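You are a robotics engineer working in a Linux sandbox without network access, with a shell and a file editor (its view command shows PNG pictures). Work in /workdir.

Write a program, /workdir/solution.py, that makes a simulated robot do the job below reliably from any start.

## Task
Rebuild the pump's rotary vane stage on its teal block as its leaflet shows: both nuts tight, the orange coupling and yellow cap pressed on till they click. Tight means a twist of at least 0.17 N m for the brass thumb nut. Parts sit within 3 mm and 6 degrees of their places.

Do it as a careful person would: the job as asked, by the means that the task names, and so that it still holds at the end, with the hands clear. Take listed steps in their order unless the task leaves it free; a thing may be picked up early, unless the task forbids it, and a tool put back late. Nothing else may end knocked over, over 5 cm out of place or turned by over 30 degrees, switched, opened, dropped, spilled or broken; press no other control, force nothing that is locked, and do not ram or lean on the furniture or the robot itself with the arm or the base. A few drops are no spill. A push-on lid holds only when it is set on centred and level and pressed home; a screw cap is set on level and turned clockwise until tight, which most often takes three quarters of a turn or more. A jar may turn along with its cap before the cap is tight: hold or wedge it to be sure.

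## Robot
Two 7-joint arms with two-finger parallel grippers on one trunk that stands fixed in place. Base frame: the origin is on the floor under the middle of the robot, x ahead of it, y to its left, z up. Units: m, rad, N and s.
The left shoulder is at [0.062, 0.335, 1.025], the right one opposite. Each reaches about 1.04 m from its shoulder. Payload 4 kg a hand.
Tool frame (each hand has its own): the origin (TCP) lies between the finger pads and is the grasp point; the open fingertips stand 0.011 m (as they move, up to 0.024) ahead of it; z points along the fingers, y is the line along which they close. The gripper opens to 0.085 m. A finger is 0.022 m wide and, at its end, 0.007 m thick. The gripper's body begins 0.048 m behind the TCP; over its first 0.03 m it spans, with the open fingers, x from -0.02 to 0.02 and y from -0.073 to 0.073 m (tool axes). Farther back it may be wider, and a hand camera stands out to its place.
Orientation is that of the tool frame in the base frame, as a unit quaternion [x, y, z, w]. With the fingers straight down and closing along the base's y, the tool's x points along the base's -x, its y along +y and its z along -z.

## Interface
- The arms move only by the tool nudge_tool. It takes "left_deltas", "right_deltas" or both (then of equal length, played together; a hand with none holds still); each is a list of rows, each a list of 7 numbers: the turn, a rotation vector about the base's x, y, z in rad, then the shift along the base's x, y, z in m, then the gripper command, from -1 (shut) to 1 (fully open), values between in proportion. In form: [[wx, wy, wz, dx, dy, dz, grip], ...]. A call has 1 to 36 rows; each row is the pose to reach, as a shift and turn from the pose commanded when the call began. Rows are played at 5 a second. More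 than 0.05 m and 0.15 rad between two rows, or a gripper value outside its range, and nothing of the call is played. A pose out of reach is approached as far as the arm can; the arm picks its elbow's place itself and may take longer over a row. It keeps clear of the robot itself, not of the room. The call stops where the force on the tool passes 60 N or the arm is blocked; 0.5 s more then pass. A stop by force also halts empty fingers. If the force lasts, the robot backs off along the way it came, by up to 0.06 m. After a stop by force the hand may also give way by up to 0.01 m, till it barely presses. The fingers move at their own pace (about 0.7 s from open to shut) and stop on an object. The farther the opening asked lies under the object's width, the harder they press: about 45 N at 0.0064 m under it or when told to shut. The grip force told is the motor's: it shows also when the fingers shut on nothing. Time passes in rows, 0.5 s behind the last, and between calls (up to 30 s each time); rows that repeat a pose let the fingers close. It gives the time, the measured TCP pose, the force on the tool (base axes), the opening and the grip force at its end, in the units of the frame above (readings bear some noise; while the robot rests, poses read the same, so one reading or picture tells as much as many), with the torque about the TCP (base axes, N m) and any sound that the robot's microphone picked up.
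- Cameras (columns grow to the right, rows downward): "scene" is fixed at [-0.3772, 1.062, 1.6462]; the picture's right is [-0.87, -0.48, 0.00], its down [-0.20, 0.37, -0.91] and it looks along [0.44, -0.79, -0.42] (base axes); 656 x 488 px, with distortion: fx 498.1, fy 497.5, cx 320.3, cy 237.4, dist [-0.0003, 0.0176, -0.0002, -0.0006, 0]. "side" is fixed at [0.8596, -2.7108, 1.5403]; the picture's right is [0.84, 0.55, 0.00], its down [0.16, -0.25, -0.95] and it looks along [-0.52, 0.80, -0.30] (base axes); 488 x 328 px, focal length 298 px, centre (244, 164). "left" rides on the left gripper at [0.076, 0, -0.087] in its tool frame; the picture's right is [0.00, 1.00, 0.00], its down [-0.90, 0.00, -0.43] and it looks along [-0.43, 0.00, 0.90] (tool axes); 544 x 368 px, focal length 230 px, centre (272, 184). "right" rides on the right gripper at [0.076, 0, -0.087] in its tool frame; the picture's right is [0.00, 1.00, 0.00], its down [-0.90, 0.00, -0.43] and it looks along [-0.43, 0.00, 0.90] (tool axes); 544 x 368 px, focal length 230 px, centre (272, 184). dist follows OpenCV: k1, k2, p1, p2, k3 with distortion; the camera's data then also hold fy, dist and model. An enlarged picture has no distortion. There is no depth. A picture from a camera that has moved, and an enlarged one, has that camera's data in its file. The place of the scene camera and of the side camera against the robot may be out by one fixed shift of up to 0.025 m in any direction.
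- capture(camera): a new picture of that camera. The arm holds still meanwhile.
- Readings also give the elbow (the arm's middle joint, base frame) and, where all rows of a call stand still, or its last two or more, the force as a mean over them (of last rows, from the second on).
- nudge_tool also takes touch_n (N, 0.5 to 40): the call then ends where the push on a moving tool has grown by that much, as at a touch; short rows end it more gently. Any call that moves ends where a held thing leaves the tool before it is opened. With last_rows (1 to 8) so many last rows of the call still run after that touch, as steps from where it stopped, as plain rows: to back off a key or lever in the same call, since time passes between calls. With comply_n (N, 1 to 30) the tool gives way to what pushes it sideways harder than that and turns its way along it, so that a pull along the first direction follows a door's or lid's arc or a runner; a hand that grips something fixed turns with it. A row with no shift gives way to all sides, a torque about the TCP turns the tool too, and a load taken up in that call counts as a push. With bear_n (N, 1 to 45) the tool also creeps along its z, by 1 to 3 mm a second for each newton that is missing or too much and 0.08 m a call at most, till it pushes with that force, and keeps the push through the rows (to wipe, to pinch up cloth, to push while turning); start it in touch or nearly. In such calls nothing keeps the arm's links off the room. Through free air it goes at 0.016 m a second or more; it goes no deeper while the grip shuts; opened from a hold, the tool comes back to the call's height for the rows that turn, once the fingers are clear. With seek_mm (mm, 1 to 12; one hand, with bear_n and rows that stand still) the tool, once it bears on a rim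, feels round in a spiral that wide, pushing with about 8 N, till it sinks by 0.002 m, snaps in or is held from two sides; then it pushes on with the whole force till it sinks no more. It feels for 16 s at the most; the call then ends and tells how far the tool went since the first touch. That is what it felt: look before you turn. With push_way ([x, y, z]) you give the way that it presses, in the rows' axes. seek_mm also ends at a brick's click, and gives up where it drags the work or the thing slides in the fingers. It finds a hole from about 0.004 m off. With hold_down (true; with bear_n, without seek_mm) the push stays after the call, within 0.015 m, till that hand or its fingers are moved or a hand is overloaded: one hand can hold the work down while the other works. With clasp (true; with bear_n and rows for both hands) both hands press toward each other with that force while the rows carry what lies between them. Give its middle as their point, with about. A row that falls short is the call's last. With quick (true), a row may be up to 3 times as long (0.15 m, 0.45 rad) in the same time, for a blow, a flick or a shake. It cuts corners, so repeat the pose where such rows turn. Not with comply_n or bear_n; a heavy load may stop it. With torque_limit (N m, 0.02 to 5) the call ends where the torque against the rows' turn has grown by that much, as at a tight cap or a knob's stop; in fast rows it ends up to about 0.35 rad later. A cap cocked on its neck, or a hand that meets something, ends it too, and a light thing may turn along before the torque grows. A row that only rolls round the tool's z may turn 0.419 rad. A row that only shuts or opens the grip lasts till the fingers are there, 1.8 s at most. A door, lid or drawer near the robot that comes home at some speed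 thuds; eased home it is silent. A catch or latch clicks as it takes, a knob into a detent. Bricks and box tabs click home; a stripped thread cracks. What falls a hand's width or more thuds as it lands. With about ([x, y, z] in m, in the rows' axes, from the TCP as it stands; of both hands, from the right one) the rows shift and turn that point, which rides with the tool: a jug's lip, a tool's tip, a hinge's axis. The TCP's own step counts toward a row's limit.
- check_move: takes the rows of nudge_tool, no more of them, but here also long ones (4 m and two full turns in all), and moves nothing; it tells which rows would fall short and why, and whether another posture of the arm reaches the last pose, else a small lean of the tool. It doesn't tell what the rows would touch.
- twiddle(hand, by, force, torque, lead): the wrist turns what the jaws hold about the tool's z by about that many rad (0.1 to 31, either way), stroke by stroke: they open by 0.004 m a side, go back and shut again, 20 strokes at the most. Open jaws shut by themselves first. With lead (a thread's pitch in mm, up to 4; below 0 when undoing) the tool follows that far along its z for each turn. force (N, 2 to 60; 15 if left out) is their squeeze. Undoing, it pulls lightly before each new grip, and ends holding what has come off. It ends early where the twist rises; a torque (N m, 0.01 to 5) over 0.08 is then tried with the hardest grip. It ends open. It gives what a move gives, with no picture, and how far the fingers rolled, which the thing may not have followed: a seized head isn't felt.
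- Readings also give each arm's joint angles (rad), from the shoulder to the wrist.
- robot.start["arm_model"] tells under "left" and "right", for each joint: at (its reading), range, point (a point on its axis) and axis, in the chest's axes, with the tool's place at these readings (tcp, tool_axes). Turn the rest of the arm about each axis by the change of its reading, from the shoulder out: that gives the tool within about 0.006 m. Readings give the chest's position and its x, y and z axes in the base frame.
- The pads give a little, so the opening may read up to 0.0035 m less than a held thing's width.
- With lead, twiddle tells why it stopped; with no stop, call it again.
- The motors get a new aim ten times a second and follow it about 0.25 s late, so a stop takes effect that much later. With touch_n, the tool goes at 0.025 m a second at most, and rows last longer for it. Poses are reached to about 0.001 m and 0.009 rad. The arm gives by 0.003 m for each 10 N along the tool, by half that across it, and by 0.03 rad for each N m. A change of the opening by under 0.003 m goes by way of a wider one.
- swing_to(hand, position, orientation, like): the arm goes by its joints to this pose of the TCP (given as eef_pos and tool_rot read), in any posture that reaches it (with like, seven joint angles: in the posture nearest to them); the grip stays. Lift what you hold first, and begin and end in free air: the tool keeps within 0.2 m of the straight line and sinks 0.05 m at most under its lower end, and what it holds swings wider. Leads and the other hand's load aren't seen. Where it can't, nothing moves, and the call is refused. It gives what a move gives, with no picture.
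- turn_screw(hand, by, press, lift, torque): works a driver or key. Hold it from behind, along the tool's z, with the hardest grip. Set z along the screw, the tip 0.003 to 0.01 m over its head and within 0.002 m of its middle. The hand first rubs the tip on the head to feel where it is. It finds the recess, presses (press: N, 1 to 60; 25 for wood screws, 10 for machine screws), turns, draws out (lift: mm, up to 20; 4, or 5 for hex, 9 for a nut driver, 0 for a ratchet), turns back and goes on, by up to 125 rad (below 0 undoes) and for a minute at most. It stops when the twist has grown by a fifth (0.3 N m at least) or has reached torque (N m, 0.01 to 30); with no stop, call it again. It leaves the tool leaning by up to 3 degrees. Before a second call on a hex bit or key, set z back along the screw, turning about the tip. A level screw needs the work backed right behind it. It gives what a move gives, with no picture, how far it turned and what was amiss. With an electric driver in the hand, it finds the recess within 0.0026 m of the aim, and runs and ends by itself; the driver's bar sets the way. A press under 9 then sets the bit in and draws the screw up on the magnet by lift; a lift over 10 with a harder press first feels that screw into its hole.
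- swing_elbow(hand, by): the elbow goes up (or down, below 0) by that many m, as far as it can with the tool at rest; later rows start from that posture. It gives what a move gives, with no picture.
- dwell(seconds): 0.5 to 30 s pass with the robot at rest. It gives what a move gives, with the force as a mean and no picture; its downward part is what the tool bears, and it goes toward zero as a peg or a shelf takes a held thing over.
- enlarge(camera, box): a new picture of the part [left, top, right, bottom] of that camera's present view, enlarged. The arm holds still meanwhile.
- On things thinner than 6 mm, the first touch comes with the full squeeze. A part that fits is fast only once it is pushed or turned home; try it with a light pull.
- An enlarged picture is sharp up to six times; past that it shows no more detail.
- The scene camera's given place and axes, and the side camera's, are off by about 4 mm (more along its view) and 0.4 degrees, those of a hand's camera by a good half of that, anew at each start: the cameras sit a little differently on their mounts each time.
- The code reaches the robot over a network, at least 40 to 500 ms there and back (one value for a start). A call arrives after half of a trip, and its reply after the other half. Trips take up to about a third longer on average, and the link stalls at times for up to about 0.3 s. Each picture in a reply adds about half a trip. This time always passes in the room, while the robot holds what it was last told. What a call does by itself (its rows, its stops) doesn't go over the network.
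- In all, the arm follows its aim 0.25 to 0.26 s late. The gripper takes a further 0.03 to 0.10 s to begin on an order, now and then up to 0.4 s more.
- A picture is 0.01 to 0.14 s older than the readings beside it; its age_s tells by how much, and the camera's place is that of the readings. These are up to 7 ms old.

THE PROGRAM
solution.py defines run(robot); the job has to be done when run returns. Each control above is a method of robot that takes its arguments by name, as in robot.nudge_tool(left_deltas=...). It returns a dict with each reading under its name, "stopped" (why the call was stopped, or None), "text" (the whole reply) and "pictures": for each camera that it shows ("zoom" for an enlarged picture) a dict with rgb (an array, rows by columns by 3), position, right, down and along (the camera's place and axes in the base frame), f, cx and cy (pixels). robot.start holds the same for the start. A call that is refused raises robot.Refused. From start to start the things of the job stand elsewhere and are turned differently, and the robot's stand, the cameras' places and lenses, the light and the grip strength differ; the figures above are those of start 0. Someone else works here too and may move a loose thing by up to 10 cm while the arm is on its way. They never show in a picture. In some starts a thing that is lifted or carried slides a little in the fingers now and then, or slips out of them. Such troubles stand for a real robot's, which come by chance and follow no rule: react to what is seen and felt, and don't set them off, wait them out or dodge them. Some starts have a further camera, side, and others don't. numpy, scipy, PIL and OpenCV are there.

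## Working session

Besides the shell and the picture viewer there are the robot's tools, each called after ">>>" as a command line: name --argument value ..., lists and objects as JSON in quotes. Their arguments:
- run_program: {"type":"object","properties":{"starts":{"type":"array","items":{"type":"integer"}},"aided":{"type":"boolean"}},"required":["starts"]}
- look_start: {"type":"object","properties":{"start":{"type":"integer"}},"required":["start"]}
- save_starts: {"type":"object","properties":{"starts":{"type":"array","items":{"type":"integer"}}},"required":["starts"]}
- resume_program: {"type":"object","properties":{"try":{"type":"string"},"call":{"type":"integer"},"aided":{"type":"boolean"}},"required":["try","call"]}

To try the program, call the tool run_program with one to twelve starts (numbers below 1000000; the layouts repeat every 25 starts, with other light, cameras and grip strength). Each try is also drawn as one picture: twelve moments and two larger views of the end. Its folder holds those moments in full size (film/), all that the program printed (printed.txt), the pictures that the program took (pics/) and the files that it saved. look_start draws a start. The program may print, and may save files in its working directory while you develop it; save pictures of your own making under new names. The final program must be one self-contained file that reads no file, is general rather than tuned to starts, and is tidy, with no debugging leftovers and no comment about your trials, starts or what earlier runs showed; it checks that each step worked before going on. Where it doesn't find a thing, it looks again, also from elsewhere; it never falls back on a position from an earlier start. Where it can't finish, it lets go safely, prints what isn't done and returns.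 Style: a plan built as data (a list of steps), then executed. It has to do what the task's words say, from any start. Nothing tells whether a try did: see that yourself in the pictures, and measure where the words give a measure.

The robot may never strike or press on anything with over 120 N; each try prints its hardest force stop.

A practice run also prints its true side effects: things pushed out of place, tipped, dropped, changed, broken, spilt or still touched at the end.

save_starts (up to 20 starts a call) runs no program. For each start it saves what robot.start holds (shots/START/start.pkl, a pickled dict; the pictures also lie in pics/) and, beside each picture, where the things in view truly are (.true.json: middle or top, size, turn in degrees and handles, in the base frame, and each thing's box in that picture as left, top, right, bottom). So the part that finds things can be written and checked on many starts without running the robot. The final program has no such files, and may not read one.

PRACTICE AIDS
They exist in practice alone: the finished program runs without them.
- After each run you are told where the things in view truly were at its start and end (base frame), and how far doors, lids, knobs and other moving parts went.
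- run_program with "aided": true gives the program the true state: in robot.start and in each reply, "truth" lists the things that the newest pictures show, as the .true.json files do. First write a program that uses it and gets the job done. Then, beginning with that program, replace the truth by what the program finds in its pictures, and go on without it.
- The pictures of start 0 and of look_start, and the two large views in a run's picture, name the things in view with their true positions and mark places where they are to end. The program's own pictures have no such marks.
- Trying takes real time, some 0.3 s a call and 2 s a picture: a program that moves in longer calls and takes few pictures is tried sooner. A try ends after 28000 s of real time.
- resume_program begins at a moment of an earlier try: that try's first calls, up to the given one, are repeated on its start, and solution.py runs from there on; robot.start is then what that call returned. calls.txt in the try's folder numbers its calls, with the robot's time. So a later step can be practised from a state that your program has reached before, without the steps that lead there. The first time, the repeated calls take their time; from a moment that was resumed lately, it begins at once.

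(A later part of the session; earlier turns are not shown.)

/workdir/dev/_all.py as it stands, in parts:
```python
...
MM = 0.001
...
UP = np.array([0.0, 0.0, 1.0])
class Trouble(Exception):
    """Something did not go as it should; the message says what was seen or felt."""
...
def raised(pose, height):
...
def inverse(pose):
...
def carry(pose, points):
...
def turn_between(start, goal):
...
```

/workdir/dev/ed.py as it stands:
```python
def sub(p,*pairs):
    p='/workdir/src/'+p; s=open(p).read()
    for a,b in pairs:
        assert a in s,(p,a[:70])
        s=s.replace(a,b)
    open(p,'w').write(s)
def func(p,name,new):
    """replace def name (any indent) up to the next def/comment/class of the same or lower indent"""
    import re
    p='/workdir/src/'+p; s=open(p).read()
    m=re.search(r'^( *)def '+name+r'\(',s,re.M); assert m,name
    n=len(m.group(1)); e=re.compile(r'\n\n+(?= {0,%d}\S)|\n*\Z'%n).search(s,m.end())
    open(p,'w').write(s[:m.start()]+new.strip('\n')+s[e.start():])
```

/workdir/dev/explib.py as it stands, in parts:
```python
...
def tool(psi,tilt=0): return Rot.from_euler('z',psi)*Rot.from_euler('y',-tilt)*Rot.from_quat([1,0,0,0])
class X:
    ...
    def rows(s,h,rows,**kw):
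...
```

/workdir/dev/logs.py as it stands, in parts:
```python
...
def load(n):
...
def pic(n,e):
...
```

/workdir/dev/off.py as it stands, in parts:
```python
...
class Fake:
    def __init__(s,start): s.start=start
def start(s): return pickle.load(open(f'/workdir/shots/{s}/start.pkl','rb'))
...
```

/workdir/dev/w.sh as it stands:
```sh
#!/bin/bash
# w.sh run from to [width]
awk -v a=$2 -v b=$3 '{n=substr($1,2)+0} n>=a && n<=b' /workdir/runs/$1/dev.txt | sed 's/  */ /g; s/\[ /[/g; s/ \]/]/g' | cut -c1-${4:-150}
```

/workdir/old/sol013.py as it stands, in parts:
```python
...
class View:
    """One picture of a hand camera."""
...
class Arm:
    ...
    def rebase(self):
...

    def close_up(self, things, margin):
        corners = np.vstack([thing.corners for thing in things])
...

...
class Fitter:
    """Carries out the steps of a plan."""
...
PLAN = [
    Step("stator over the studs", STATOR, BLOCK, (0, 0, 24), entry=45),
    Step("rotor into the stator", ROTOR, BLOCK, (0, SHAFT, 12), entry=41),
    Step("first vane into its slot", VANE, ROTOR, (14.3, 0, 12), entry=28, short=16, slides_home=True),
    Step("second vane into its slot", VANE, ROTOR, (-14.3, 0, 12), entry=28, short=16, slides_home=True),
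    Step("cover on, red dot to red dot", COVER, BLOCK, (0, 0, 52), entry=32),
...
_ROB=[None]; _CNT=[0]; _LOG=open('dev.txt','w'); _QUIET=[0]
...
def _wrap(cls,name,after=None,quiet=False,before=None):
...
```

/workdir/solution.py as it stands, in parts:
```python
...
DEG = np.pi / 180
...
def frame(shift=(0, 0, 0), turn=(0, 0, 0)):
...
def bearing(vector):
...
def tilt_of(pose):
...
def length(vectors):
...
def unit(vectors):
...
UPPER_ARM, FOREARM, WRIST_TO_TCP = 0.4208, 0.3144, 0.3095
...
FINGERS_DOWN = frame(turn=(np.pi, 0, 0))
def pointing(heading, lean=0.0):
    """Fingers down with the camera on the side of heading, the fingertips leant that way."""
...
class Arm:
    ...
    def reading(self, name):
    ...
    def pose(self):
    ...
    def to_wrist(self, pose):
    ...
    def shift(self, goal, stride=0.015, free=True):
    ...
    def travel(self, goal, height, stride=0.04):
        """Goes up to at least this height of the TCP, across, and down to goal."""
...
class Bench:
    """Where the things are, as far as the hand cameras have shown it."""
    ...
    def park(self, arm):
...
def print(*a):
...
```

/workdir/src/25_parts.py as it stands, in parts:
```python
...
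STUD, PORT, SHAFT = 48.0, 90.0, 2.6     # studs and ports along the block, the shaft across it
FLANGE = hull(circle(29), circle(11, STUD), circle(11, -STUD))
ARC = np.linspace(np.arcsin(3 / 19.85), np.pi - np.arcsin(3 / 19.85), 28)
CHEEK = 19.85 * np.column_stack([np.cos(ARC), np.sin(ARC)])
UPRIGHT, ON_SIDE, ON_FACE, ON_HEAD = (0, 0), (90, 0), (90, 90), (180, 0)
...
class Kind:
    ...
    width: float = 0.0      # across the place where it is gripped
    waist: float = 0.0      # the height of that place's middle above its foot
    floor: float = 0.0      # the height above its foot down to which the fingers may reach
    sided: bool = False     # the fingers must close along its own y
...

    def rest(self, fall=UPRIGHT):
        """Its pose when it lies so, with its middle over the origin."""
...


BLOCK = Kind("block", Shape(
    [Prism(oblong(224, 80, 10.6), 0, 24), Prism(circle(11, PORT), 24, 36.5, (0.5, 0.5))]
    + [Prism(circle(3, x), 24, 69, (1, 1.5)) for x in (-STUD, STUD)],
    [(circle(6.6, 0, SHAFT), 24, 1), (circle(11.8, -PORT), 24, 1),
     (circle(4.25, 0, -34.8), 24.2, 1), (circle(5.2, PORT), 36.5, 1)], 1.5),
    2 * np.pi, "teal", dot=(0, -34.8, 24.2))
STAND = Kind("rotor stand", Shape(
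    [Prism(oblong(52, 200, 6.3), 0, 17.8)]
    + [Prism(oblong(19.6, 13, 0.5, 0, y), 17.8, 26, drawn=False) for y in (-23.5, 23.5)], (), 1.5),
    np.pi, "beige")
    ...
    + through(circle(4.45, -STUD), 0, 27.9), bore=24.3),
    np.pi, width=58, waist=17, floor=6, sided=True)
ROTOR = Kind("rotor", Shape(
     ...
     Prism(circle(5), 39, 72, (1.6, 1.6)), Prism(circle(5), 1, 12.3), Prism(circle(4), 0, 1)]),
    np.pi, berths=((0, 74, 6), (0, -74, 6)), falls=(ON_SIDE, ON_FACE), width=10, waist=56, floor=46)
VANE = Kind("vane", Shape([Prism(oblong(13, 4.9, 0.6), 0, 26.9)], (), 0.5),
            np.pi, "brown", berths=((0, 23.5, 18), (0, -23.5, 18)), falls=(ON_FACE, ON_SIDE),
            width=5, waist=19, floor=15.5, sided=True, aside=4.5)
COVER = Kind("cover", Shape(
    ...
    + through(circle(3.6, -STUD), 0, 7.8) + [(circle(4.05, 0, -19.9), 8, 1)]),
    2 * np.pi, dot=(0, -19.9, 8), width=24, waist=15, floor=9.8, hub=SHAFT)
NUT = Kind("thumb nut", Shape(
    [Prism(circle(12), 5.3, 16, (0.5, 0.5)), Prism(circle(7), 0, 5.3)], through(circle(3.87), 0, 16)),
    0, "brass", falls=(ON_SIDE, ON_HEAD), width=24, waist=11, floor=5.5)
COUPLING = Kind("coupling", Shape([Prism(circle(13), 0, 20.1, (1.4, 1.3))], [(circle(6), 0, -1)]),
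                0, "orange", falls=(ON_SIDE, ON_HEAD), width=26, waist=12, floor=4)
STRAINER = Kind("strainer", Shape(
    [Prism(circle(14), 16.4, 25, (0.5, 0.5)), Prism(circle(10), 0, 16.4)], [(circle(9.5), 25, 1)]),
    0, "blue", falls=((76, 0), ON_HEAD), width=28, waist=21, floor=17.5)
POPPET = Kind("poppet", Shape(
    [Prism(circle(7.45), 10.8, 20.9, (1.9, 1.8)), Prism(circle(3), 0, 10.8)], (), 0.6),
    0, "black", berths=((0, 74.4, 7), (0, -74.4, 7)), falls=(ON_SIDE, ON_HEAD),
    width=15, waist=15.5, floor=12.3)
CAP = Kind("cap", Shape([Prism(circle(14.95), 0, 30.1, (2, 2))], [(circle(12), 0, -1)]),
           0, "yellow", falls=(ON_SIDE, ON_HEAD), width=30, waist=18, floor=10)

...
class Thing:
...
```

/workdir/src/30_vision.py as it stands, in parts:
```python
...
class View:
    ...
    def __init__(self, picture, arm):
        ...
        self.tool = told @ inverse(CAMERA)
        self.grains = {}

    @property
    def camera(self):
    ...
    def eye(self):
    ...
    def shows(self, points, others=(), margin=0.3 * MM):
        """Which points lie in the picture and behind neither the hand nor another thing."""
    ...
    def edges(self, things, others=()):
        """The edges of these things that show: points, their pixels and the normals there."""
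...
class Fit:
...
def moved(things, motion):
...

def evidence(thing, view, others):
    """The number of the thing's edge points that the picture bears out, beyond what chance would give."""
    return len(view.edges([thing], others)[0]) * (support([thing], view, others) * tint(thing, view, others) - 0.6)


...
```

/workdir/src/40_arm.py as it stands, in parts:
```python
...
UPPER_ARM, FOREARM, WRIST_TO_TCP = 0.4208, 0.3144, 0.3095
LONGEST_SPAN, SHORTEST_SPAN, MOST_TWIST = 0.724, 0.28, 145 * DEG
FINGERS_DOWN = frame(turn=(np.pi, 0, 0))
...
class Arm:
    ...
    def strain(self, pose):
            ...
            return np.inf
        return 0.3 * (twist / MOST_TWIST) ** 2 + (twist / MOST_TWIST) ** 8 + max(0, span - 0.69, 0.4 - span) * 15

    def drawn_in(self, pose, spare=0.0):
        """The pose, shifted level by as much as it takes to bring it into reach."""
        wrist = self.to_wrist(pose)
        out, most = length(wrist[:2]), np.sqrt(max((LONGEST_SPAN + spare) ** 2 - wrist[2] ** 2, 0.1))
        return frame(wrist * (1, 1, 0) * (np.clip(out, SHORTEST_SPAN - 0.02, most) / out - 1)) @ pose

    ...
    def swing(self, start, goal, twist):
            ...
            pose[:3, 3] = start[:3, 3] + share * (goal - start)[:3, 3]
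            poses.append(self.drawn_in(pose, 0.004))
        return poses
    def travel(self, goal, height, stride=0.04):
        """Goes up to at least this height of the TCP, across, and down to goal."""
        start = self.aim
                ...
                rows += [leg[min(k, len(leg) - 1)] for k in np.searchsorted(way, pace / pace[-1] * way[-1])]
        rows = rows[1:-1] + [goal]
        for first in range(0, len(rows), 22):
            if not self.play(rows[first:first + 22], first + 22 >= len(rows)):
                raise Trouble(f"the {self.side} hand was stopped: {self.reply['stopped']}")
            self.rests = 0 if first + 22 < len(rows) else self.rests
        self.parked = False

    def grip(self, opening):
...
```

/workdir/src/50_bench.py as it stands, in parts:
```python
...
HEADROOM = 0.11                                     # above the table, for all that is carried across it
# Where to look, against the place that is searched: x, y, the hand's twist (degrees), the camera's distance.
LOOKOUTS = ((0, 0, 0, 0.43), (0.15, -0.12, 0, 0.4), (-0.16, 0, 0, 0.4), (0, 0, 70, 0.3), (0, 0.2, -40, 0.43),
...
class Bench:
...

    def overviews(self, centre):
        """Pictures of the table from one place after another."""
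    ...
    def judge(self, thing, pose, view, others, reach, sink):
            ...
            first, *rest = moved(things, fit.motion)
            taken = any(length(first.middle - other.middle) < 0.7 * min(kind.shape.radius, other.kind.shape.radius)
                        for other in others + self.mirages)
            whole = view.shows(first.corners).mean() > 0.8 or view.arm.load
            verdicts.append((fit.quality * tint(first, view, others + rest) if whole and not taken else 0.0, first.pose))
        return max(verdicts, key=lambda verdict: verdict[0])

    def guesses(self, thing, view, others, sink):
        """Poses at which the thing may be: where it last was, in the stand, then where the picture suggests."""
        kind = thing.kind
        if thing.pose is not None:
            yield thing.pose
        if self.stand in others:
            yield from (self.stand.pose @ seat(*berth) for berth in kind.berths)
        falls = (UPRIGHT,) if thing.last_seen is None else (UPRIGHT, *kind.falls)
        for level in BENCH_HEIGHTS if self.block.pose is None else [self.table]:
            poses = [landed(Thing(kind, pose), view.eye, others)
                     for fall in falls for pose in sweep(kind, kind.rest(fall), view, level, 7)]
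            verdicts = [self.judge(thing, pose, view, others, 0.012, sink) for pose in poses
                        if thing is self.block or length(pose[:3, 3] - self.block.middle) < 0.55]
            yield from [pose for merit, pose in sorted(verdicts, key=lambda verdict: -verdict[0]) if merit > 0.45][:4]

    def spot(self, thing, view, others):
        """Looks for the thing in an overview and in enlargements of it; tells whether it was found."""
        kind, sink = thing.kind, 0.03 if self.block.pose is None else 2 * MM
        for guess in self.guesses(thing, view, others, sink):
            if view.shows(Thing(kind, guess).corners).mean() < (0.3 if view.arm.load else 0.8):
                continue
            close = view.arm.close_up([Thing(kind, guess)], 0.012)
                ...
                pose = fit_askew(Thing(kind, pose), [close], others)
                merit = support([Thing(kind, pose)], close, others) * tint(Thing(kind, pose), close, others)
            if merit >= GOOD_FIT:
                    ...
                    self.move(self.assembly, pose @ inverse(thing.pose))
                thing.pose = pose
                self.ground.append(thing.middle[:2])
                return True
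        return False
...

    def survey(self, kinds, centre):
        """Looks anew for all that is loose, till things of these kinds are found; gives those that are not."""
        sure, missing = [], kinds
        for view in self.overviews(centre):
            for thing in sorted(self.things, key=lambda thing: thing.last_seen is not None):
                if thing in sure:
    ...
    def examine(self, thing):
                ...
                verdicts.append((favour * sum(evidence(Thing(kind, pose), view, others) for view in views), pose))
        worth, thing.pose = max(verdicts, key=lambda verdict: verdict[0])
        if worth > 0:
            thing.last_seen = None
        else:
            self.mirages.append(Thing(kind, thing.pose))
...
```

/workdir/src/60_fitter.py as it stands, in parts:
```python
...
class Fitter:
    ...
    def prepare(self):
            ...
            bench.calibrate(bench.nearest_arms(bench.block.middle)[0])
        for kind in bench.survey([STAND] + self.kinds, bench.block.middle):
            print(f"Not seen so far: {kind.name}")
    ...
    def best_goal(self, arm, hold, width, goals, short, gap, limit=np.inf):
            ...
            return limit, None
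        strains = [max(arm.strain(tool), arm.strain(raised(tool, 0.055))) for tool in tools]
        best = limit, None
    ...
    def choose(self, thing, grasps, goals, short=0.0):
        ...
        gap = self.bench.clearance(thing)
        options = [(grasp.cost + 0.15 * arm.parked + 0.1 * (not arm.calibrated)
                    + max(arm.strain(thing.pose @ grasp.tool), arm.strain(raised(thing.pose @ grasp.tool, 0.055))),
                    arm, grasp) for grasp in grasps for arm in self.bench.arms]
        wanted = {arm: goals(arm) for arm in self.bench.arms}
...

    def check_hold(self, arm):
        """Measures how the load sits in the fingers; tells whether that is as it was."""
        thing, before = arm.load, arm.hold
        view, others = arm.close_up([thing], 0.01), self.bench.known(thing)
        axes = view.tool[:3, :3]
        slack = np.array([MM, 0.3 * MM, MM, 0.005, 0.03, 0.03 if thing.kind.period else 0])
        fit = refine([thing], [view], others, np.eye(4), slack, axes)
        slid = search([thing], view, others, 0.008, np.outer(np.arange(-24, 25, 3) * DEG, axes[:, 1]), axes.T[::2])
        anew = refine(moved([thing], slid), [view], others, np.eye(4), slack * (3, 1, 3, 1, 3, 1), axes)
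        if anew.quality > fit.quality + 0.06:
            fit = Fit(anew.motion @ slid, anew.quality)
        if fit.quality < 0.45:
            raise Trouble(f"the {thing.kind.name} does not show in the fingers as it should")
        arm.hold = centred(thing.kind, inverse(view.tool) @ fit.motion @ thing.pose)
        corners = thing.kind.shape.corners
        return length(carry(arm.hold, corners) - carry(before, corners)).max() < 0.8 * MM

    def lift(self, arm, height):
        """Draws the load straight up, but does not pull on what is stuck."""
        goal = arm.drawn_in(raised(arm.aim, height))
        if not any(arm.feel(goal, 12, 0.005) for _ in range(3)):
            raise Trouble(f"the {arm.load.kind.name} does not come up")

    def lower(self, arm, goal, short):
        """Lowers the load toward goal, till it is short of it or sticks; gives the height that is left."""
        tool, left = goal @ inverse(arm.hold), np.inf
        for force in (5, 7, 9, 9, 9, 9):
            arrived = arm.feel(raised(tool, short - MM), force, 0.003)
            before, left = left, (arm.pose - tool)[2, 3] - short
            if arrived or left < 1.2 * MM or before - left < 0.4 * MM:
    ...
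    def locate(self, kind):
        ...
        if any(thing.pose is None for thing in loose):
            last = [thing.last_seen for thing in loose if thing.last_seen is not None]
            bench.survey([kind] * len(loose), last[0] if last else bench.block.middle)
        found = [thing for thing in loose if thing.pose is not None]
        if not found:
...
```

View /workdir/dev/m.png

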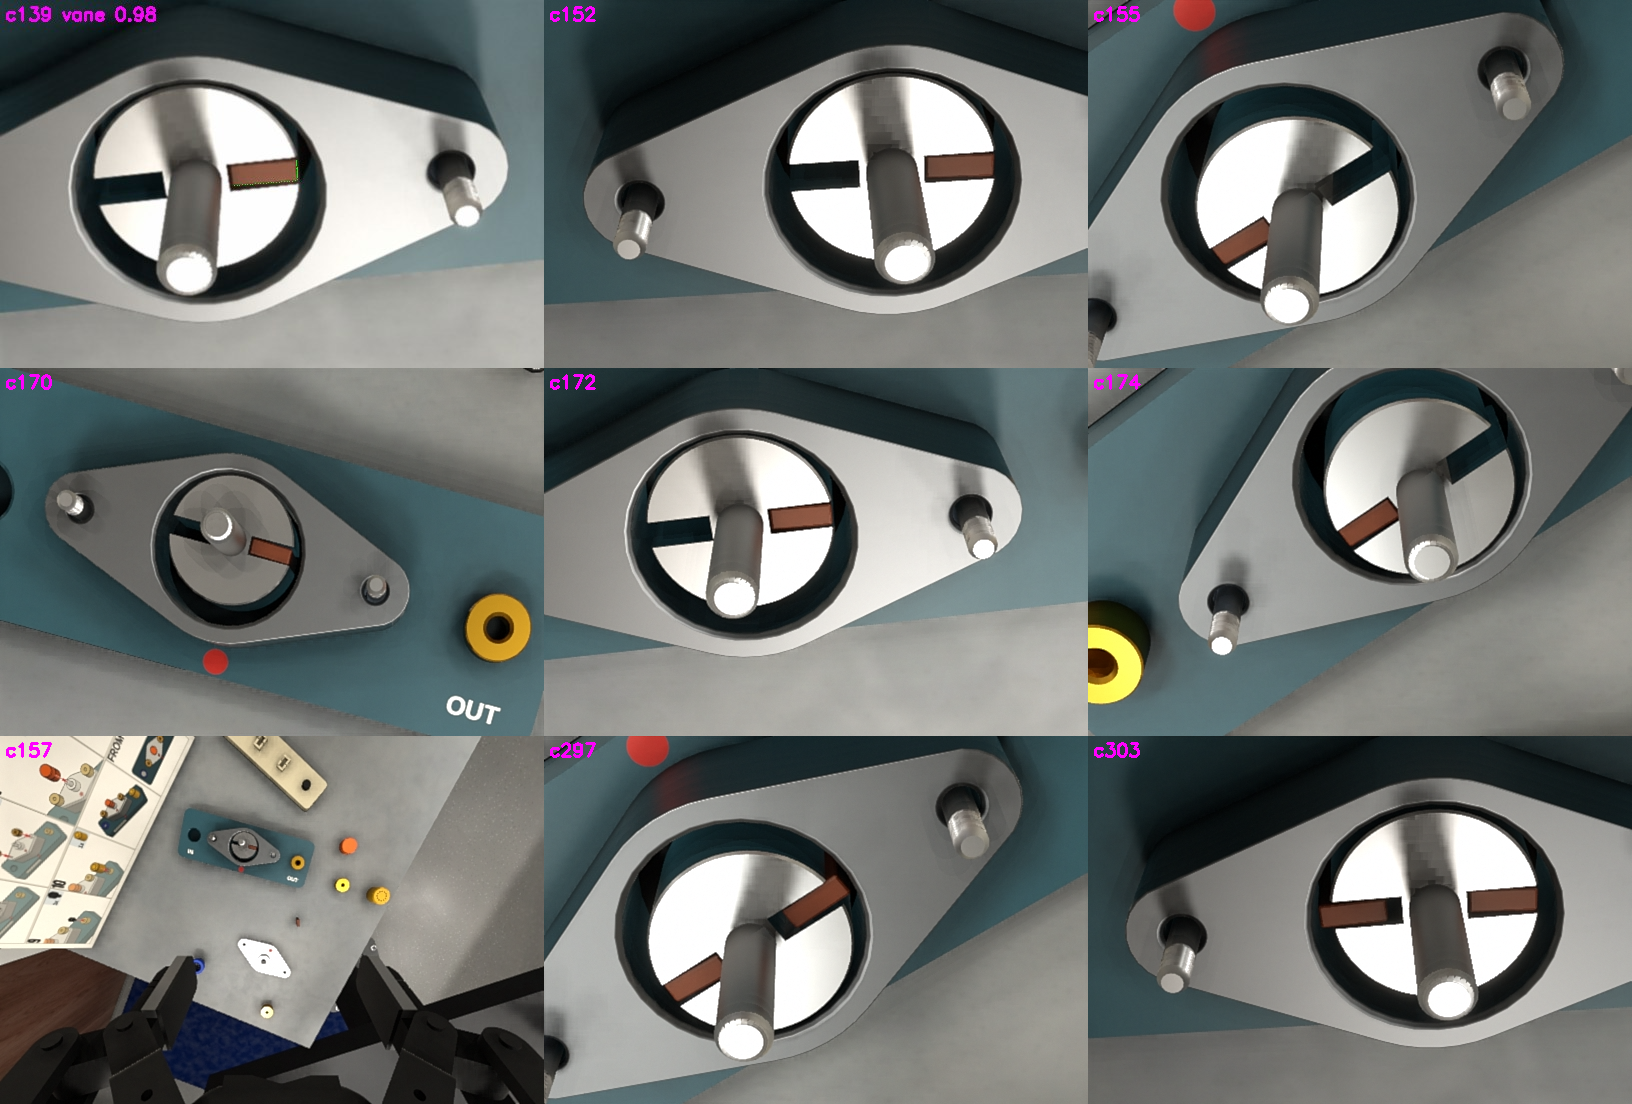

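```bash
cd /workdir; cat src/*.py > solution.py; cat >> solution.py <<'E'

def run(robot):
    b=Bench(robot,[]); a=b.arms[0]; b.park(b.arms[1])
    d=unit(np.array([0.745-0.062,0.15-0.335,0]))
    def at(span,z=0.83):
        h=z+WRIST_TO_TCP-a.shoulder[2]; p=a.shoulder+d*np.sqrt(span**2-h*h); p[2]=z
        return frame(p)@pointing(bearing(d))
    a.travel(at(0.715,0.87),0.9)
    for s in (0.722,0.726,0.728,0.730,0.732,0.734,0.736):
        try: a.shift(at(s,0.87))
        except Trouble as t: print(t,a.reply['text'].split('\n')[-2:])
        print(s,round(length(a.to_wrist(a.pose)),4),np.round((a.pose-at(s,0.87))[:3,3]*1000,1),round(tilt_of(a.pose@FINGERS_DOWN)/DEG,2),a.reading('joint angles'))
E
```

```text
(no output)
```

>>> run_program --starts '[25]'

```text
start 25: the program ran to its end; ended at 21 s after 11 calls; force stops 0; side effects: none; picture: runs/014_start25/film.png
truly, at the start (base frame, m): pump block middle [0.709, 0.118, 0.775], turned -139.0 degrees; pump stator middle [0.578, 0.249, 0.754], turned 57.0 degrees; slotted rotor middle [0.792, 0.043, 0.782], turned -39.0 degrees; pump vane middle [0.73, -0.034, 0.771], turned -39.0 degrees; pump vane middle [0.76, 0.003, 0.771], turned -39.0 degrees; stator cover middle [0.416, 0.201, 0.75], turned -74.0 degrees; inlet strainer middle [0.456, 0.323, 0.752], turned 111.0 degrees; exhaust poppet middle [0.699, -0.072, 0.757], turned -39.0 degrees; brass thumb nut middle [0.757, 0.298, 0.748], turned 121.0 degrees; brass thumb nut middle [0.67, 0.315, 0.748], turned 58.0 degrees; drive coupling middle [0.586, -0.052, 0.75], turned 88.0 degrees; exhaust cap middle [0.521, 0.07, 0.755], turned -154.0 degrees
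truly, at the end (base frame, m): pump block middle [0.709, 0.118, 0.775], turned -139.0 degrees; pump stator middle [0.578, 0.249, 0.754], turned 57.0 degrees; slotted rotor middle [0.792, 0.043, 0.782], turned -39.0 degrees; pump vane middle [0.73, -0.034, 0.771], turned -39.0 degrees; pump vane middle [0.76, 0.003, 0.771], turned -39.0 degrees; stator cover middle [0.416, 0.201, 0.75], turned -74.0 degrees; inlet strainer middle [0.456, 0.323, 0.752], turned 111.0 degrees; exhaust poppet middle [0.699, -0.072, 0.757], turned -39.0 degrees; brass thumb nut middle [0.757, 0.298, 0.748], turned 121.0 degrees; brass thumb nut middle [0.67, 0.315, 0.748], turned 58.0 degrees; drive coupling middle [0.586, -0.052, 0.75], turned 88.0 degrees; exhaust cap middle [0.521, 0.07, 0.755], turned -154.0 degrees; rotor stand middle [0.746, -0.014, 0.753], turned -39.0 degrees; funnel cup middle [0.838, -0.06, 0.774], turned -45.0 degrees; rotary vane stage leaflet middle [0.887, 0.396, 0.873], turned -48.0 degrees; side-arm flask middle [0.95, -0.043, 0.792], turned 105.0 degrees
0.722 0.7207 [-0.7  0.8 -0.1] 0.26 [ 0.248  1.185 -0.096  0.401  0.093  1.553 -0.023]
0.726 0.7254 [0.5 0.1 0.4] 0.26 [ 0.251  1.22  -0.094  0.323  0.091  1.597 -0.017]
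0.728 0.7273 [ 0.3 -0.2  0.7] 0.26 [ 0.253  1.234 -0.093  0.288  0.091  1.616 -0.016]
0.73 0.7315 [ 0.1 -0.8  0.3] 0.26 [ 0.255  1.276 -0.093  0.194  0.087  1.676 -0.002]
0.732 0.7313 [-0.3 -0.4 -0.5] 0.26 [ 0.257  1.272 -0.091  0.206  0.091  1.662 -0.012]
0.734 0.734 [-0.6  0.3  0.2] 0.16 [ 0.257  1.309 -0.091  0.117  0.086  1.716 -0.005]
0.736 0.7347 [ 0.2 -0.1 -0.8] 0.26 [ 0.26   1.349 -0.087  0.03   0.086  1.761  0.007]
```

```bash
mkdir -p /workdir/dev/tmp; cd /workdir/dev; cat > replay.py <<'E'
# replays a logged run offline with the solution that made it, and dumps bench snapshots at each picture
import sys,os,pickle,types,copy
sol,run=sys.argv[1:3]
os.chdir('/workdir/dev/tmp'); os.makedirs(run,exist_ok=True); os.chdir(run)
M=types.ModuleType('sol'); sys.modules['sol']=M
exec(compile(open(sol).read(),sol,'exec'),M.__dict__)
f=open(f'/workdir/runs/{run}/log.pkl','rb'); n=-1
while True:
    try: pickle.load(f); n+=1
    except Exception: break
n=min(n,int(sys.argv[3])) if len(sys.argv)>3 else n
M._REPLAY=(f'/workdir/runs/{run}',n); M._draw=lambda *a:None
B=[]; S={}
M._wrap(M.Bench,'__init__',lambda r,b,s,*a: B.append(s))
def snap(r,b,arm,*a):
    fr=sys._getframe(); names=[]
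    while fr: names.append(fr.f_code.co_name); fr=fr.f_back
    b=B[0]
    S[M._ROB[0].n]=dict(side=arm.side,width=arm.width,mount=arm.mount,table=b.table,hold=arm.hold,load=b.things.index(arm.load) if arm.load else None,
      things=[(t.kind.name,t.pose,t.fitted,t.last_seen) for t in b.things],clutter=b.clutter,ground=list(b.ground),why=[x for x in names if x not in('g','snap','close_up')][0])
M._wrap(M.Arm,'view',snap)
class R:
    start=None
    class Refused(Exception): pass
try: M.run(R())
except AttributeError as e: print('end',e)
pickle.dump(S,open('snaps.pkl','wb')); print(run,len(S),M._ROB[0].n,n); os.remove('log.pkl')
E
cat >> off.py <<'E'
class Past:
    """a logged run; at(n) gives the fitter and view as they were at picture n"""
    def __init__(s,run):
        s.L=load('/workdir/runs/'+run)
        p=f'/workdir/runs/{run}/snaps.pkl'
        if os.path.exists(p):
            s.S={}; f=open(p,'rb')
            while True:
                try: n,v=pickle.load(f); s.S[n]=v
                except Exception: break
            c=None
            for v in s.S.values(): c=v['clutter']=c if v['clutter'] is None else v['clutter']
        else: s.S=pickle.load(open(f'/workdir/dev/tmp/{run}/snaps.pkl','rb'))
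    def at(s,n):
        S=s.S[n]; f=Fitter(Fake(s.L[0][3]|{'pictures':{k:v|{'rgb':cv2.imdecode(v['png'],1)} for k,v in s.L[0][3]['pictures'].items()}}),PLAN); b=f.bench
        for t,(name,t_pose,fitted,last) in zip(b.things,S['things']):
            assert t.kind.name==name; t.pose,t.fitted,t.last_seen=t_pose,fitted,last
        b.table,b.clutter,b.ground=S['table'],S['clutter'],S['ground']
        arm=b.arms[S['side']=='right']; arm.mount=S['mount']; arm.hold=S['hold']; arm.load=None if S['load'] is None else b.things[S['load']]
        for a in b.arms: a.reply=s.L[n][3]; a.rebase(); a.calibrated=True
        view=View(pic(0,s.L[n]),arm); arm.view=lambda *a: view
        return f,arm,view
E
ls /workdir/runs/013_start0 | grep -v fit_; (for s in 0 1 3 4; do python replay.py /workdir/old/sol013.py 013_start$s; done) & (python replay.py /workdir/old/sol013.py 013_start6 490;  python replay.py /workdir/old/sol013.py 013_start2 665); wait
```

```text
calls.txt
dev.txt
film
film.png
log.pkl
pics
printed.txt
solution.py
013_start0 139 300 300
013_start1 94 230 230
end 'R' object has no attribute 'enlarge'
013_start6 254 490 490
013_start3 147 348 348
013_start4 129 275 275
end 'R' object has no attribute 'enlarge'
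013_start2 294 665 665
```

```bash
cd /workdir/dev; cat > e1.py <<'E'
from ed import *
sub('25_parts.py',
('''    waist: float = 0.0      # the height of that place's middle above its foot
''','''    waists: tuple = ()      # where it can be pinched when it has fallen: heights above its foot, and widths
'''),
('width=58, waist=17,','width=58, waists=((14, 58),),'),
('falls=(ON_SIDE, ON_FACE), width=10, waist=56, floor=46)','falls=(ON_SIDE, ON_FACE),\n    width=10, waists=((56, 10), (27, 39.7)), floor=46)'),
('width=5, waist=19,','width=5, waists=((19, 5), (13.5, 5)),'),
('width=24, waist=15, floor=9.8','width=24, waists=((15, 24), (4, 58)), floor=9.8'),
('falls=(ON_SIDE, ON_HEAD), width=24, waist=11,','falls=(ON_SIDE, (47, 0), ON_HEAD), width=24, waists=((11, 24), (8, 24)),'),
('width=26, waist=12,','width=26, waists=((10, 26),),'),
('width=28, waist=21,','width=28, waists=((21, 28), (9, 20)),'),
('width=15, waist=15.5,','width=15, waists=((15.5, 15), (13, 15), (5, 6)),'),
('width=30, waist=18,','width=30, waists=((15, 30),),'),
('ARC = np','BOSS = np.array([PORT, 0, 33]) * MM     # the brass port, which looks much like a nut\nARC = np'),
)
sub('30_vision.py',
('''        self.grains = {}
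''','''        self.grains = {}
        self.twin = None        # a picture of the same things from a little to one side
'''),
('''def evidence(thing, view, others):
    """The number of the thing's edge points that the picture bears out, beyond what chance would give."""
    return len(view.edges([thing], others)[0]) * (support([thing], view, others) * tint(thing, view, others) - 0.6)
''','''def likeness(thing, view, others):
    return support([thing], view, others) * tint(thing, view, others)


def evidence(thing, view, others):
    """The number of the thing's edge points that the picture bears out, beyond what chance would give."""
    return len(view.edges([thing], others)[0]) * (likeness(thing, view, others) - 0.6)
'''))
sub('40_arm.py',
('0.724, 0.28, 145','0.731, 0.28, 145'),
('''        return 0.3 * (twist / MOST_TWIST) ** 2 + (twist / MOST_TWIST) ** 8 + max(0, span - 0.69, 0.4 - span) * 15
''','''        stretch = max(0, 15 * (span - 0.69), 200 * (span - 0.72), 15 * (0.4 - span))
        return 0.3 * (twist / MOST_TWIST) ** 2 + (twist / MOST_TWIST) ** 8 + stretch

    def effort(self, pose):
        """The strain of coming down to this pose from a little above it."""
        return max(self.strain(pose), self.strain(raised(pose, 0.055)))
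'''),
('def drawn_in(self, pose, spare=0.0):','def drawn_in(self, pose):'),
('(LONGEST_SPAN + spare) ** 2','LONGEST_SPAN ** 2'),
('self.drawn_in(pose, 0.004)','self.drawn_in(pose)'),
('''        """Goes up to at least this height of the TCP, across, and down to goal."""''',
 '''        """Goes up to at least this height of the TCP, across, and down to goal; if stopped, it goes back."""'''),
('''        rows = rows[1:-1] + [goal]
        for first in range(0, len(rows), 22):
            if not self.play(rows[first:first + 22], first + 22 >= len(rows)):
                raise Trouble(f"the {self.side} hand was stopped: {self.reply['stopped']}")
            self.rests = 0 if first + 22 < len(rows) else self.rests
        self.parked = False
''','''        rows, self.parked = [start] + rows[1:-1] + [goal], False
        for first in range(1, len(rows), 22):
            if not self.play(rows[first:first + 22], first + 22 >= len(rows)):
                why = self.reply["stopped"]
                passed = int(np.argmin([np.linalg.norm(row - self.pose) for row in rows]))
                self.play(self.line(rows[max(passed - 1, 0)], 0.02) + rows[:passed][::-1][:5])
                raise Trouble(f"the {self.side} hand was stopped: {why}")
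            self.rests = 0 if first + 22 < len(rows) else self.rests
'''))
sub('50_bench.py',
('''# Where to look, against the place that is searched: x, y, the hand's twist (degrees), the camera's distance.''',
 '''# Where to look, against the block: x, y, the hand's twist (degrees), the camera's distance.'''))
func('50_bench.py','overviews','''
    def overviews(self, centre, hints=()):
        """Pictures of the table, first where hints point and then all round centre. Each has a twin."""
        lookouts = [(*(hint - centre)[:2], 0, 0.33) for hint in hints] + list(LOOKOUTS)
        for x, y, twist, distance in lookouts:
            point = np.array([centre[0] + x, centre[1] + y, self.table])
            arm = self.visit(point, distance, twist * DEG, 19 * DEG, 15 * DEG)
            if arm:
                twin = arm.view()
                aside = [arm.drawn_in(frame(side * arm.aim[:3, 1] * (1, 1, 0)) @ arm.aim) for side in (-0.06, 0.06)]
                arm.shift(min(aside, key=lambda pose: length(pose[:2, 3])), 0.02)
                view = arm.view()
                view.twin = twin
                yield view
''')
func('50_bench.py','refit','''
    def refit(self, arm, things, reach, span):
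        """Takes a close look at things that move as one; tells whether they showed about where they were."""
        view, others = arm.close_up(things, reach + 3 * MM), self.known(*things)
        fit = fit_level(things, view, others, min(reach, 3 * MM), min(span, 3 * DEG), MM)
        if fit.quality < 0.8 and reach > 3 * MM:
            wider = fit_level(things, view, others, reach, span, MM)
            fit = wider if wider.quality > fit.quality + 0.05 else fit
        if fit.quality >= FAIR_FIT:
            self.move(things, fit.motion)
        return fit.quality >= FAIR_FIT

    def explained(self, ghost, view, others):
        """Tells whether something that could be mistaken for this thing is known to be in the same line of sight."""
        rivals = [(other.middle, other.kind.shape.radius) for other in others + self.mirages
                  if other.kind not in (BLOCK, STAND) and (other.kind.colour or not other.fitted)]
        rivals += [(carry(self.block.pose, BOSS), 0.012)] if ghost.kind in (NUT, CAP, POPPET) else []
        ray = unit(ghost.middle - view.eye)
        return any(length(np.cross(middle - view.eye, ray)) < 0.6 * min(radius, ghost.kind.shape.radius)
                   for middle, radius in rivals)
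''')
sub('50_bench.py',
('''            taken = any(length(first.middle - other.middle) < 0.7 * min(kind.shape.radius, other.kind.shape.radius)
                        for other in others + self.mirages)
            whole = view.shows(first.corners).mean() > 0.8 or view.arm.load
            verdicts.append((fit.quality * tint(first, view, others + rest) if whole and not taken else 0.0, first.pose))
''','''            fair = (view.shows(first.corners).mean() > 0.8 or view.arm.load) and not self.explained(first, view, others)
            verdicts.append((fit.quality * tint(first, view, others + rest) if fair else 0.0, first.pose))
'''))
func('50_bench.py','guesses','''
    def guesses(self, thing, view, others, sink):
        """Poses at which the thing may be: where it last was, in the stand, then where the picture suggests.

        What the picture suggests has to show in its twin as well, which the leaflet's drawings do not.
        """
        kind = thing.kind
        if thing.pose is not None:
            yield thing.pose
        if self.stand in others:
            yield from (self.stand.pose @ seat(*berth) for berth in kind.berths)
        falls = (UPRIGHT,) if thing.last_seen is None else (UPRIGHT, *kind.falls)
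        for level in BENCH_HEIGHTS if self.block.pose is None else [self.table]:
            poses = [landed(Thing(kind, pose), view.eye, others)
                     for fall in falls for pose in sweep(kind, kind.rest(fall), view, level, 12)]
            verdicts = [self.judge(thing, pose, view, others, 0.012, sink) for pose in poses
                        if thing is self.block or length(pose[:3, 3] - self.block.middle) < 0.55]
            if thing is not self.block:
                verdicts = [(min(merit, 1.2 * likeness(Thing(kind, pose), view.twin, others)), pose) for merit, pose in verdicts]
            yield from [pose for merit, pose in sorted(verdicts, key=lambda verdict: -verdict[0]) if merit > 0.45][:4]
''')
sub('50_bench.py',
('''                merit = support([Thing(kind, pose)], close, others) * tint(Thing(kind, pose), close, others)''',
 '''                merit = likeness(Thing(kind, pose), close, others)'''),
('''    def survey(self, kinds, centre):''','''    def survey(self, kinds):'''),
('''        for view in self.overviews(centre):
            for thing in sorted''','''        hints = [thing.last_seen for thing in self.things if thing.pose is None and thing.last_seen is not None]
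        for view in self.overviews(self.block.middle, hints):
            for thing in sorted'''),
('''        worth, thing.pose = max(verdicts, key=lambda verdict: verdict[0])
        if worth > 0:
            thing.last_seen = None
''','''        worth, pose = max(verdicts, key=lambda verdict: verdict[0])
        if worth > 0:
            thing.pose, thing.last_seen = pose, None
'''),
('''                thing.pose = pose
                self.ground.append(thing.middle[:2])
''','''                thing.pose = pose
                self.ground += [thing.middle[:2]] if thing.last_seen is None else []
'''))
sub('60_fitter.py',
('bench.survey([STAND] + self.kinds, bench.block.middle)','bench.survey([STAND] + self.kinds)'),
('''            last = [thing.last_seen for thing in loose if thing.last_seen is not None]
            bench.survey([kind] * len(loose), last[0] if last else bench.block.middle)
''','''            bench.survey([kind] * len(loose))
'''),
('''[max(arm.strain(tool), arm.strain(raised(tool, 0.055))) for tool in tools]''','[arm.effort(tool) for tool in tools]'),
('''0.1 * (not arm.calibrated)
                    + max(arm.strain(thing.pose @ grasp.tool), arm.strain(raised(thing.pose @ grasp.tool, 0.055))),
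                    arm, grasp)''','''0.1 * (not arm.calibrated) + arm.effort(thing.pose @ grasp.tool),
                    arm, grasp)'''))
func('60_fitter.py','check_hold','''
    def check_hold(self, arm):
        """Measures how the load sits in the fingers; tells whether that is as it was.

        That it has slid down or swung round is believed only if the picture clearly says so; the
        fewer of its edges show, the clearer that has to be.
        """
        thing, before = arm.load, arm.hold
        view, others = arm.close_up([thing], 0.01), self.bench.known(thing)
        axes, doubt = view.tool[:3, :3], 8 / max(len(view.edges([thing], others)[0]), 1)
        slack = np.array([0.4 * MM, 0.3 * MM, 0.3 * MM, 0.005, 0.01, 0.03 if thing.kind.period else 0])

        def rated(motion, handicap):
            fit = refine(moved([thing], motion), [view], others, np.eye(4), slack, axes, (5, 3, 2, 2))
            return Fit(fit.motion @ motion, fit.quality - handicap)

        fits = [rated(np.eye(4), 0)]
        if fits[0].quality < 0.95 - doubt:
            spun = search([thing], view, others, MM, spins(4 * DEG if thing.kind.period else 0, 0.5 * DEG))
            swung = search([thing], view, others, 0.008, np.outer(np.arange(-24, 25, 3) * DEG, axes[:, 1]), axes.T[::2])
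            fits += [rated(spun, 0.02 + doubt), rated(swung, 0.12 + 2 * doubt)]
            fits += [rated(frame(-slide * MM * UP), 0.04 + doubt) for slide in range(-5, 22, 2)]
        fit = max(fits, key=lambda fit: fit.quality)
        if fit.quality < 0.42 - doubt:
            raise Trouble(f"the {thing.kind.name} does not show in the fingers as it should")
        arm.hold = centred(thing.kind, inverse(view.tool) @ fit.motion @ thing.pose)
        corners = thing.kind.shape.corners
        return length(carry(arm.hold, corners) - carry(before, corners)).max() < 0.8 * MM
''')
E
python e1.py; cat > t7.py <<'E'
# new check_hold on logged pictures
from off import *
for run in sys.argv[1:]:
    P=Past(run); hold=None; out=[]; prev=None
    for n,S in P.S.items():
        if S['why']=='take': hold=None
        if S['why']!='check_hold': continue
        f,arm,view=P.at(n)
        if hold is None: hold=h0=arm.hold; out.append('| '+arm.load.kind.name[:5])
        arm.hold=hold; arm.load.pose=view.tool@hold
        try: ok=f.check_hold(arm)
        except Trouble: ok=None
        arm.load.pose=view.tool@arm.hold; q=support([arm.load],view,f.bench.known(arm.load)); m=arm.load.kind.shape.middle
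        out.append(f'{q*100:.0f}' if ok else f'c{n}:{ok}{np.round((carry(arm.hold,m)-carry(hold,m))/MM,1)}{np.round(turn_between(hold,arm.hold)/DEG,1)}q{q*100:.0f}')
        hold=arm.hold
    print(run,' '.join(' '.join(out).split()))
E
python t7.py 013_start0 013_start1 013_start3 > o1.txt & python t7.py 013_start2 013_start4 013_start6; wait; cat o1.txt
```

```text
Traceback (most recent call last):
  File "/workdir/dev/t7.py", line 8, in <module>
    f,arm,view=P.at(n)
               ~~~~^^^
  File "/workdir/dev/off.py", line 34, in at
    for a in b.arms: a.reply=s.L[n][3]; a.rebase(); a.calibrated=True
                                        ~~~~~~~~^^
  File "/workdir/dev/_all.py", line 813, in rebase
    self.aim, self.rests = self.pose, 1
                           ^^^^^^^^^
  File "/workdir/dev/_all.py", line 723, in pose
    return frame(self.reading("eef_pos") + self.bias, Rotation.from_quat(self.reading("tool_rot")).as_rotvec())
                 ~~~~~~~~~~~~^^^^^^^^^^^
  File "/workdir/dev/_all.py", line 719, in reading
    return np.array(self.reply[f"{self.side}_{name}"], float)
                    ~~~~~~~~~~^^^^^^^^^^^^^^^^^^^^^^^
KeyError: 'left_eef_pos'
Traceback (most recent call last):
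  File "/workdir/dev/t7.py", line 8, in <module>
    f,arm,view=P.at(n)
               ~~~~^^^
  File "/workdir/dev/off.py", line 34, in at
    for a in b.arms: a.reply=s.L[n][3]; a.rebase(); a.calibrated=True
                                        ~~~~~~~~^^
  File "/workdir/dev/_all.py", line 813, in rebase
    self.aim, self.rests = self.pose, 1
                           ^^^^^^^^^
  File "/workdir/dev/_all.py", line 723, in pose
    return frame(self.reading("eef_pos") + self.bias, Rotation.from_quat(self.reading("tool_rot")).as_rotvec())
                 ~~~~~~~~~~~~^^^^^^^^^^^
  File "/workdir/dev/_all.py", line 719, in reading
    return np.array(self.reply[f"{self.side}_{name}"], float)
                    ~~~~~~~~~~^^^^^^^^^^^^^^^^^^^^^^^
KeyError: 'left_eef_pos'
```

```bash
cd /workdir/dev; sed -i "s/a.reply=s.L\[n\]\[3\]; /a.reply=[e[3] for e in s.L[:n] if 'left_eef_pos' in e[3]][-1]; /" off.py; python t7.py 013_start0 013_start1 013_start3 > o1.txt & python t7.py 013_start2 013_start4 013_start6; wait; cat o1.txt
```

```text
013_start2 | stato c52:False[ 0.8 -0.6 -2.7][0. 0. 1.2]q82 88 92 | rotor 79 80 81 | vane 55 57 71 82 84 | vane 38 c135:False[ 0.5 0. 11.1][-0. 0.1 0. ]q59 61 c142:False[ 6.8 -0. 15.6][-0. -0. -0.]q12 0 c150:None[0. 0. 0.][0. 0. 0.]q0 c152:None[0. 0. 0.][0. 0. 0.]q0 | vane 56 60 | vane 81 74 | vane 64 60 56 64 64 64 | vane 70 72 | vane 68 64 | vane 62 56 74 65 72 | vane 97 97 | vane 98 100 | cover 91 91 | thumb 94 94 | thumb 91 90 | coupl 87 84 87 | strai 84 84
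013_start4 | stato 96 95 | rotor 84 87 | vane 89 93 | vane 69 69 | vane 91 93 | cover 94 91 | thumb 91 93
013_start6 | stato c51:False[-2.4 -0. 4. ][ 0.1 -0.2 1.1]q99 98 98 | rotor 86 89 | vane 86 85 63 92 92 | vane 75 53 | vane c280:False[-0.1 0. -1.1][ 0. 0.2 -0. ]q76 73 70 | cover 89 90 | thumb 93 92 | thumb 89 86 | coupl c414:False[ 0. -0.1 -3. ][ 0. -0.2 -0. ]q90 91 89 88
013_start0 | stato 98 97 | rotor c82:False[-5. 0.1 10. ][-0. -0.5 -1.2]q66 c83:False[-0.2 -0. 0. ][ 0.9 0.1 -1.9]q80 78 79 | vane 88 93 | vane 95 100 | vane 96 94 | cover 93 93 | thumb 94 91 | thumb c240:False[-0.4 0. 1.2][-0. 0.4 -0. ]q93 92 92
013_start1 | stato 94 95 95 | rotor c83:False[0.6 0. 0.1][ 0.8 0.1 -2.5]q82 81 86 | vane 56 58 66 | vane 89 81 | cover 84 83 | thumb 93 95
013_start3 | stato 98 98 | rotor 76 c78:False[ 0.4 -0. 0. ][-0.6 -0.1 2.2]q85 80 | vane 43 43 c111:False[-0.8 -0. 0. ][-0. 0.1 -0. ]q42 | vane 88 62 | cover 90 88 | thumb 90 88 | thumb 94 93 | coupl 88 86 84 | strai 84 95 | poppe 76 76 77 | cap 90 c333:False[-0.1 -0. -1.2][ 0.1 0.1 -0. ]q88 89 90
```

```bash
cd /workdir/dev; ./w.sh 013_start2 40 66 | grep -v "block\|feel.*True"; ./w.sh 013_start6 54 64 | grep -v block; grep CAL ../runs/013_start[26]/dev.txt; python fm.py 2 013_start6:47,52 013_start2:49,52
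```

```text
[40 t65] judge rotor 0.16 [670.55 15.16 747.18] yaw 153.8 tilt 0.0
[41 t65] judge rotor 0.79 [800.83 100.89 746.28] yaw 124.7 tilt 0.0
[41 t65] CHOOSE stator ('left', 'twist -83 lean 0') 0.0s
[43 t73] fit stator [1.24 0.3 0.11] [0. 0. -0.13] q=0.88 z=738.1
[45 t78] fit stator [-0.26 0.19 -0.51] [0. 0. -0.02] q=0.68 z=737.6
[49 t84] fit stator [0.49 0.65 0.08] [0. 0. 1.38] q=0.64 z=737.6
[49 t84] TAKEN stator 0.0581 [-0.59 0.79 -1.22] yaw 1.1 tilt 0.2
[52 t91] HOLD False [1.2 -0.59 -2.87] [-0. 0.33 1.2] q=0.82 0.0581
[53 t91] HOLD True [0.11 -0.2 -0.19] [0.04 0.03 0.23] q=0.88 0.0581
[59 t97] HOLD True [0.07 -0.02 -0.02] [0.06 0.18 -0.05] q=0.94 0.0581
[61 t104] feel 5 False [0.11 0.4 7.49] [0.2 0.3 -6.4]
[66 t108] INSPECT stator [-0.01 0.44 -0.39] yaw -0.0 tilt 0.0 q=0.97
[66 t108] Done: stator over the studs
[66 t108] CHOOSE rotor ('left', 'twist 8 lean 16') 0.0s
[58 t96] HOLD True [-0.17 -0.06 0.12] [0.08 -0.11 -0.09] q=0.98 0.0581
[60 t102] feel 5 True [-0.22 0.33 -0.17] [0.3 0.1 -3.9]
[64 t105] INSPECT stator [0.22 -0.28 -0.99] yaw -0.2 tilt 0.1 q=1.00
[64 t105] Done: stator over the studs
[64 t105] CHOOSE rotor ('left', 'twist 0 lean 16') 0.0s
../runs/013_start2/dev.txt:[16 t34]   CAL left [ 0.62 -0.23 -0.5 ] [ 1.32 -2.6  -0.37] [559.6  156.8  740.59] yaw -50.6 tilt 0.0
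../runs/013_start2/dev.txt:[199 t343]   CAL right [-0.95 -0.21  2.72] [-1.01  0.09  1.3 ] [560.4  156.48 739.96] yaw -50.4 tilt 0.0
../runs/013_start2/dev.txt:[531 t1066]     CALL twiddle  ['fingers rolled: 15.882', 'strokes: 6'] [589.54 120.14 835.19] [-0.3  0.1  0. ]
../runs/013_start2/dev.txt:[534 t1139]     CALL twiddle  ['fingers rolled: 15.708', 'strokes: 6'] [590.04 120.04 829.69] [0.6 0.3 0.2]
../runs/013_start2/dev.txt:[537 t1205]     CALL twiddle  ['fingers rolled: 9.425', 'strokes: 7'] [588.84 120.04 827.59] [ 0.2 -0.4 -0.5]
../runs/013_start2/dev.txt:[540 t1272]     CALL twiddle  ['fingers rolled: 7.767', 'strokes: 6'] [589.54 120.04 830.89] [ 0.4 -0.1  0.1]
../runs/013_start2/dev.txt:[543 t1348]     CALL twiddle  ['fingers rolled: 9.128', 'strokes: 9'] [589.44 120.44 829.59] [-0.8  0.3 -0.3]
../runs/013_start2/dev.txt:[558 t1441]     CALL twiddle  ['fingers rolled: 16.755', 'strokes: 6'] [590.91 119.91 830.14] [-0.3 -0.2 -0.2]
../runs/013_start2/dev.txt:[561 t1481]     CALL twiddle  ['fingers rolled: 3.613', 'strokes: 4', 'stopped: the twist at the wrist rose to the torque asked for'] [589.21 119.71 829.44] [0.  0.  0.5]
../runs/013_start2/dev.txt:[603 t1615]     CALL twiddle  ['fingers rolled: 16.057', 'strokes: 6'] [528.16 193.54 834.29] [ 0.  -0.7 -0.1]
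../runs/013_start2/dev.txt:[606 t1687]     CALL twiddle  ['fingers rolled: 15.708', 'strokes: 6'] [528.96 193.14 831.79] [ 0.7  0.  -0.1]
../runs/013_start2/dev.txt:[609 t1740]     CALL twiddle  ['fingers rolled: 6.405', 'strokes: 5', 'stopped: the twist at the wrist rose to the torque asked for'] [528.56 193.44 830.49] [-0.1 -1.1  0.7]
../runs/013_start2/dev.txt:[635 t1778]     CALL nudge_tool 10 ['the left tool went since the first touch: [-0.001, 0.0001, -0.0052]', 'stopped in row 2 (left hand): it sank and bears again, or is held from two sides; the commanded pose is now the measured one'] [561.02 158.25 844.75] [ 0.  -1.4  0.3]
../runs/013_start2/dev.txt:[636 t1781]     CALL nudge_tool 13 ['heard: snap'] [561.42 158.15 839.95] [-4.1  1.2 11.8]
../runs/013_start6/dev.txt:[16 t34]   CAL left [-2.45  0.26  1.19] [ 2.54 -1.05  1.18] [619.78 172.13 739.56] yaw -125.3 tilt 0.0
../runs/013_start6/dev.txt:[347 t602]     CALL twiddle  ['fingers rolled: 15.882', 'strokes: 6'] [591.43 132.68 832.12] [-1.   0.3 -1.2]
../runs/013_start6/dev.txt:[350 t674]     CALL twiddle  ['fingers rolled: 15.708', 'strokes: 6'] [591.53 132.58 829.62] [-0.3 -0.3 -0.3]
../runs/013_start6/dev.txt:[353 t725]     CALL twiddle  ['fingers rolled: 6.51', 'strokes: 5', 'stopped: the twist at the wrist rose to the torque asked for'] [591.43 132.98 828.32] [0.3 0.3 0.2]
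../runs/013_start6/dev.txt:[393 t840]     CALL twiddle  ['fingers rolled: 15.882', 'strokes: 6'] [647.64 211.07 833.04] [ 0.4 -0.5 -1.5]
../runs/013_start6/dev.txt:[396 t913]     CALL twiddle  ['fingers rolled: 15.708', 'strokes: 6'] [647.34 211.37 830.44] [-0.1  0.2 -0.7]
../runs/013_start6/dev.txt:[399 t962]     CALL twiddle  ['fingers rolled: 6.51', 'strokes: 5', 'stopped: the twist at the wrist rose to the torque asked for'] [646.94 211.27 828.94] [-0.4  0.3  0.5]
../runs/013_start6/dev.txt:[426 t1008]     CALL nudge_tool 10 ['the left tool went since the first touch: [-0.0009, 0.0012, -0.0043]', 'heard: snap', 'stopped in row 2 (left hand): it sank and bears again, or is held from two sides; the commanded pose is now the measured one'] [621.37 171.85 837.84] [-0.5 -0.3 -0.3]
../runs/013_start6/dev.txt:[519 t1152]   CAL right [ 0.87  0.71 -0.59] [-1.87 -3.32  3.5 ] [620.98 172.95 740.08] yaw -125.4 tilt 0.0
```

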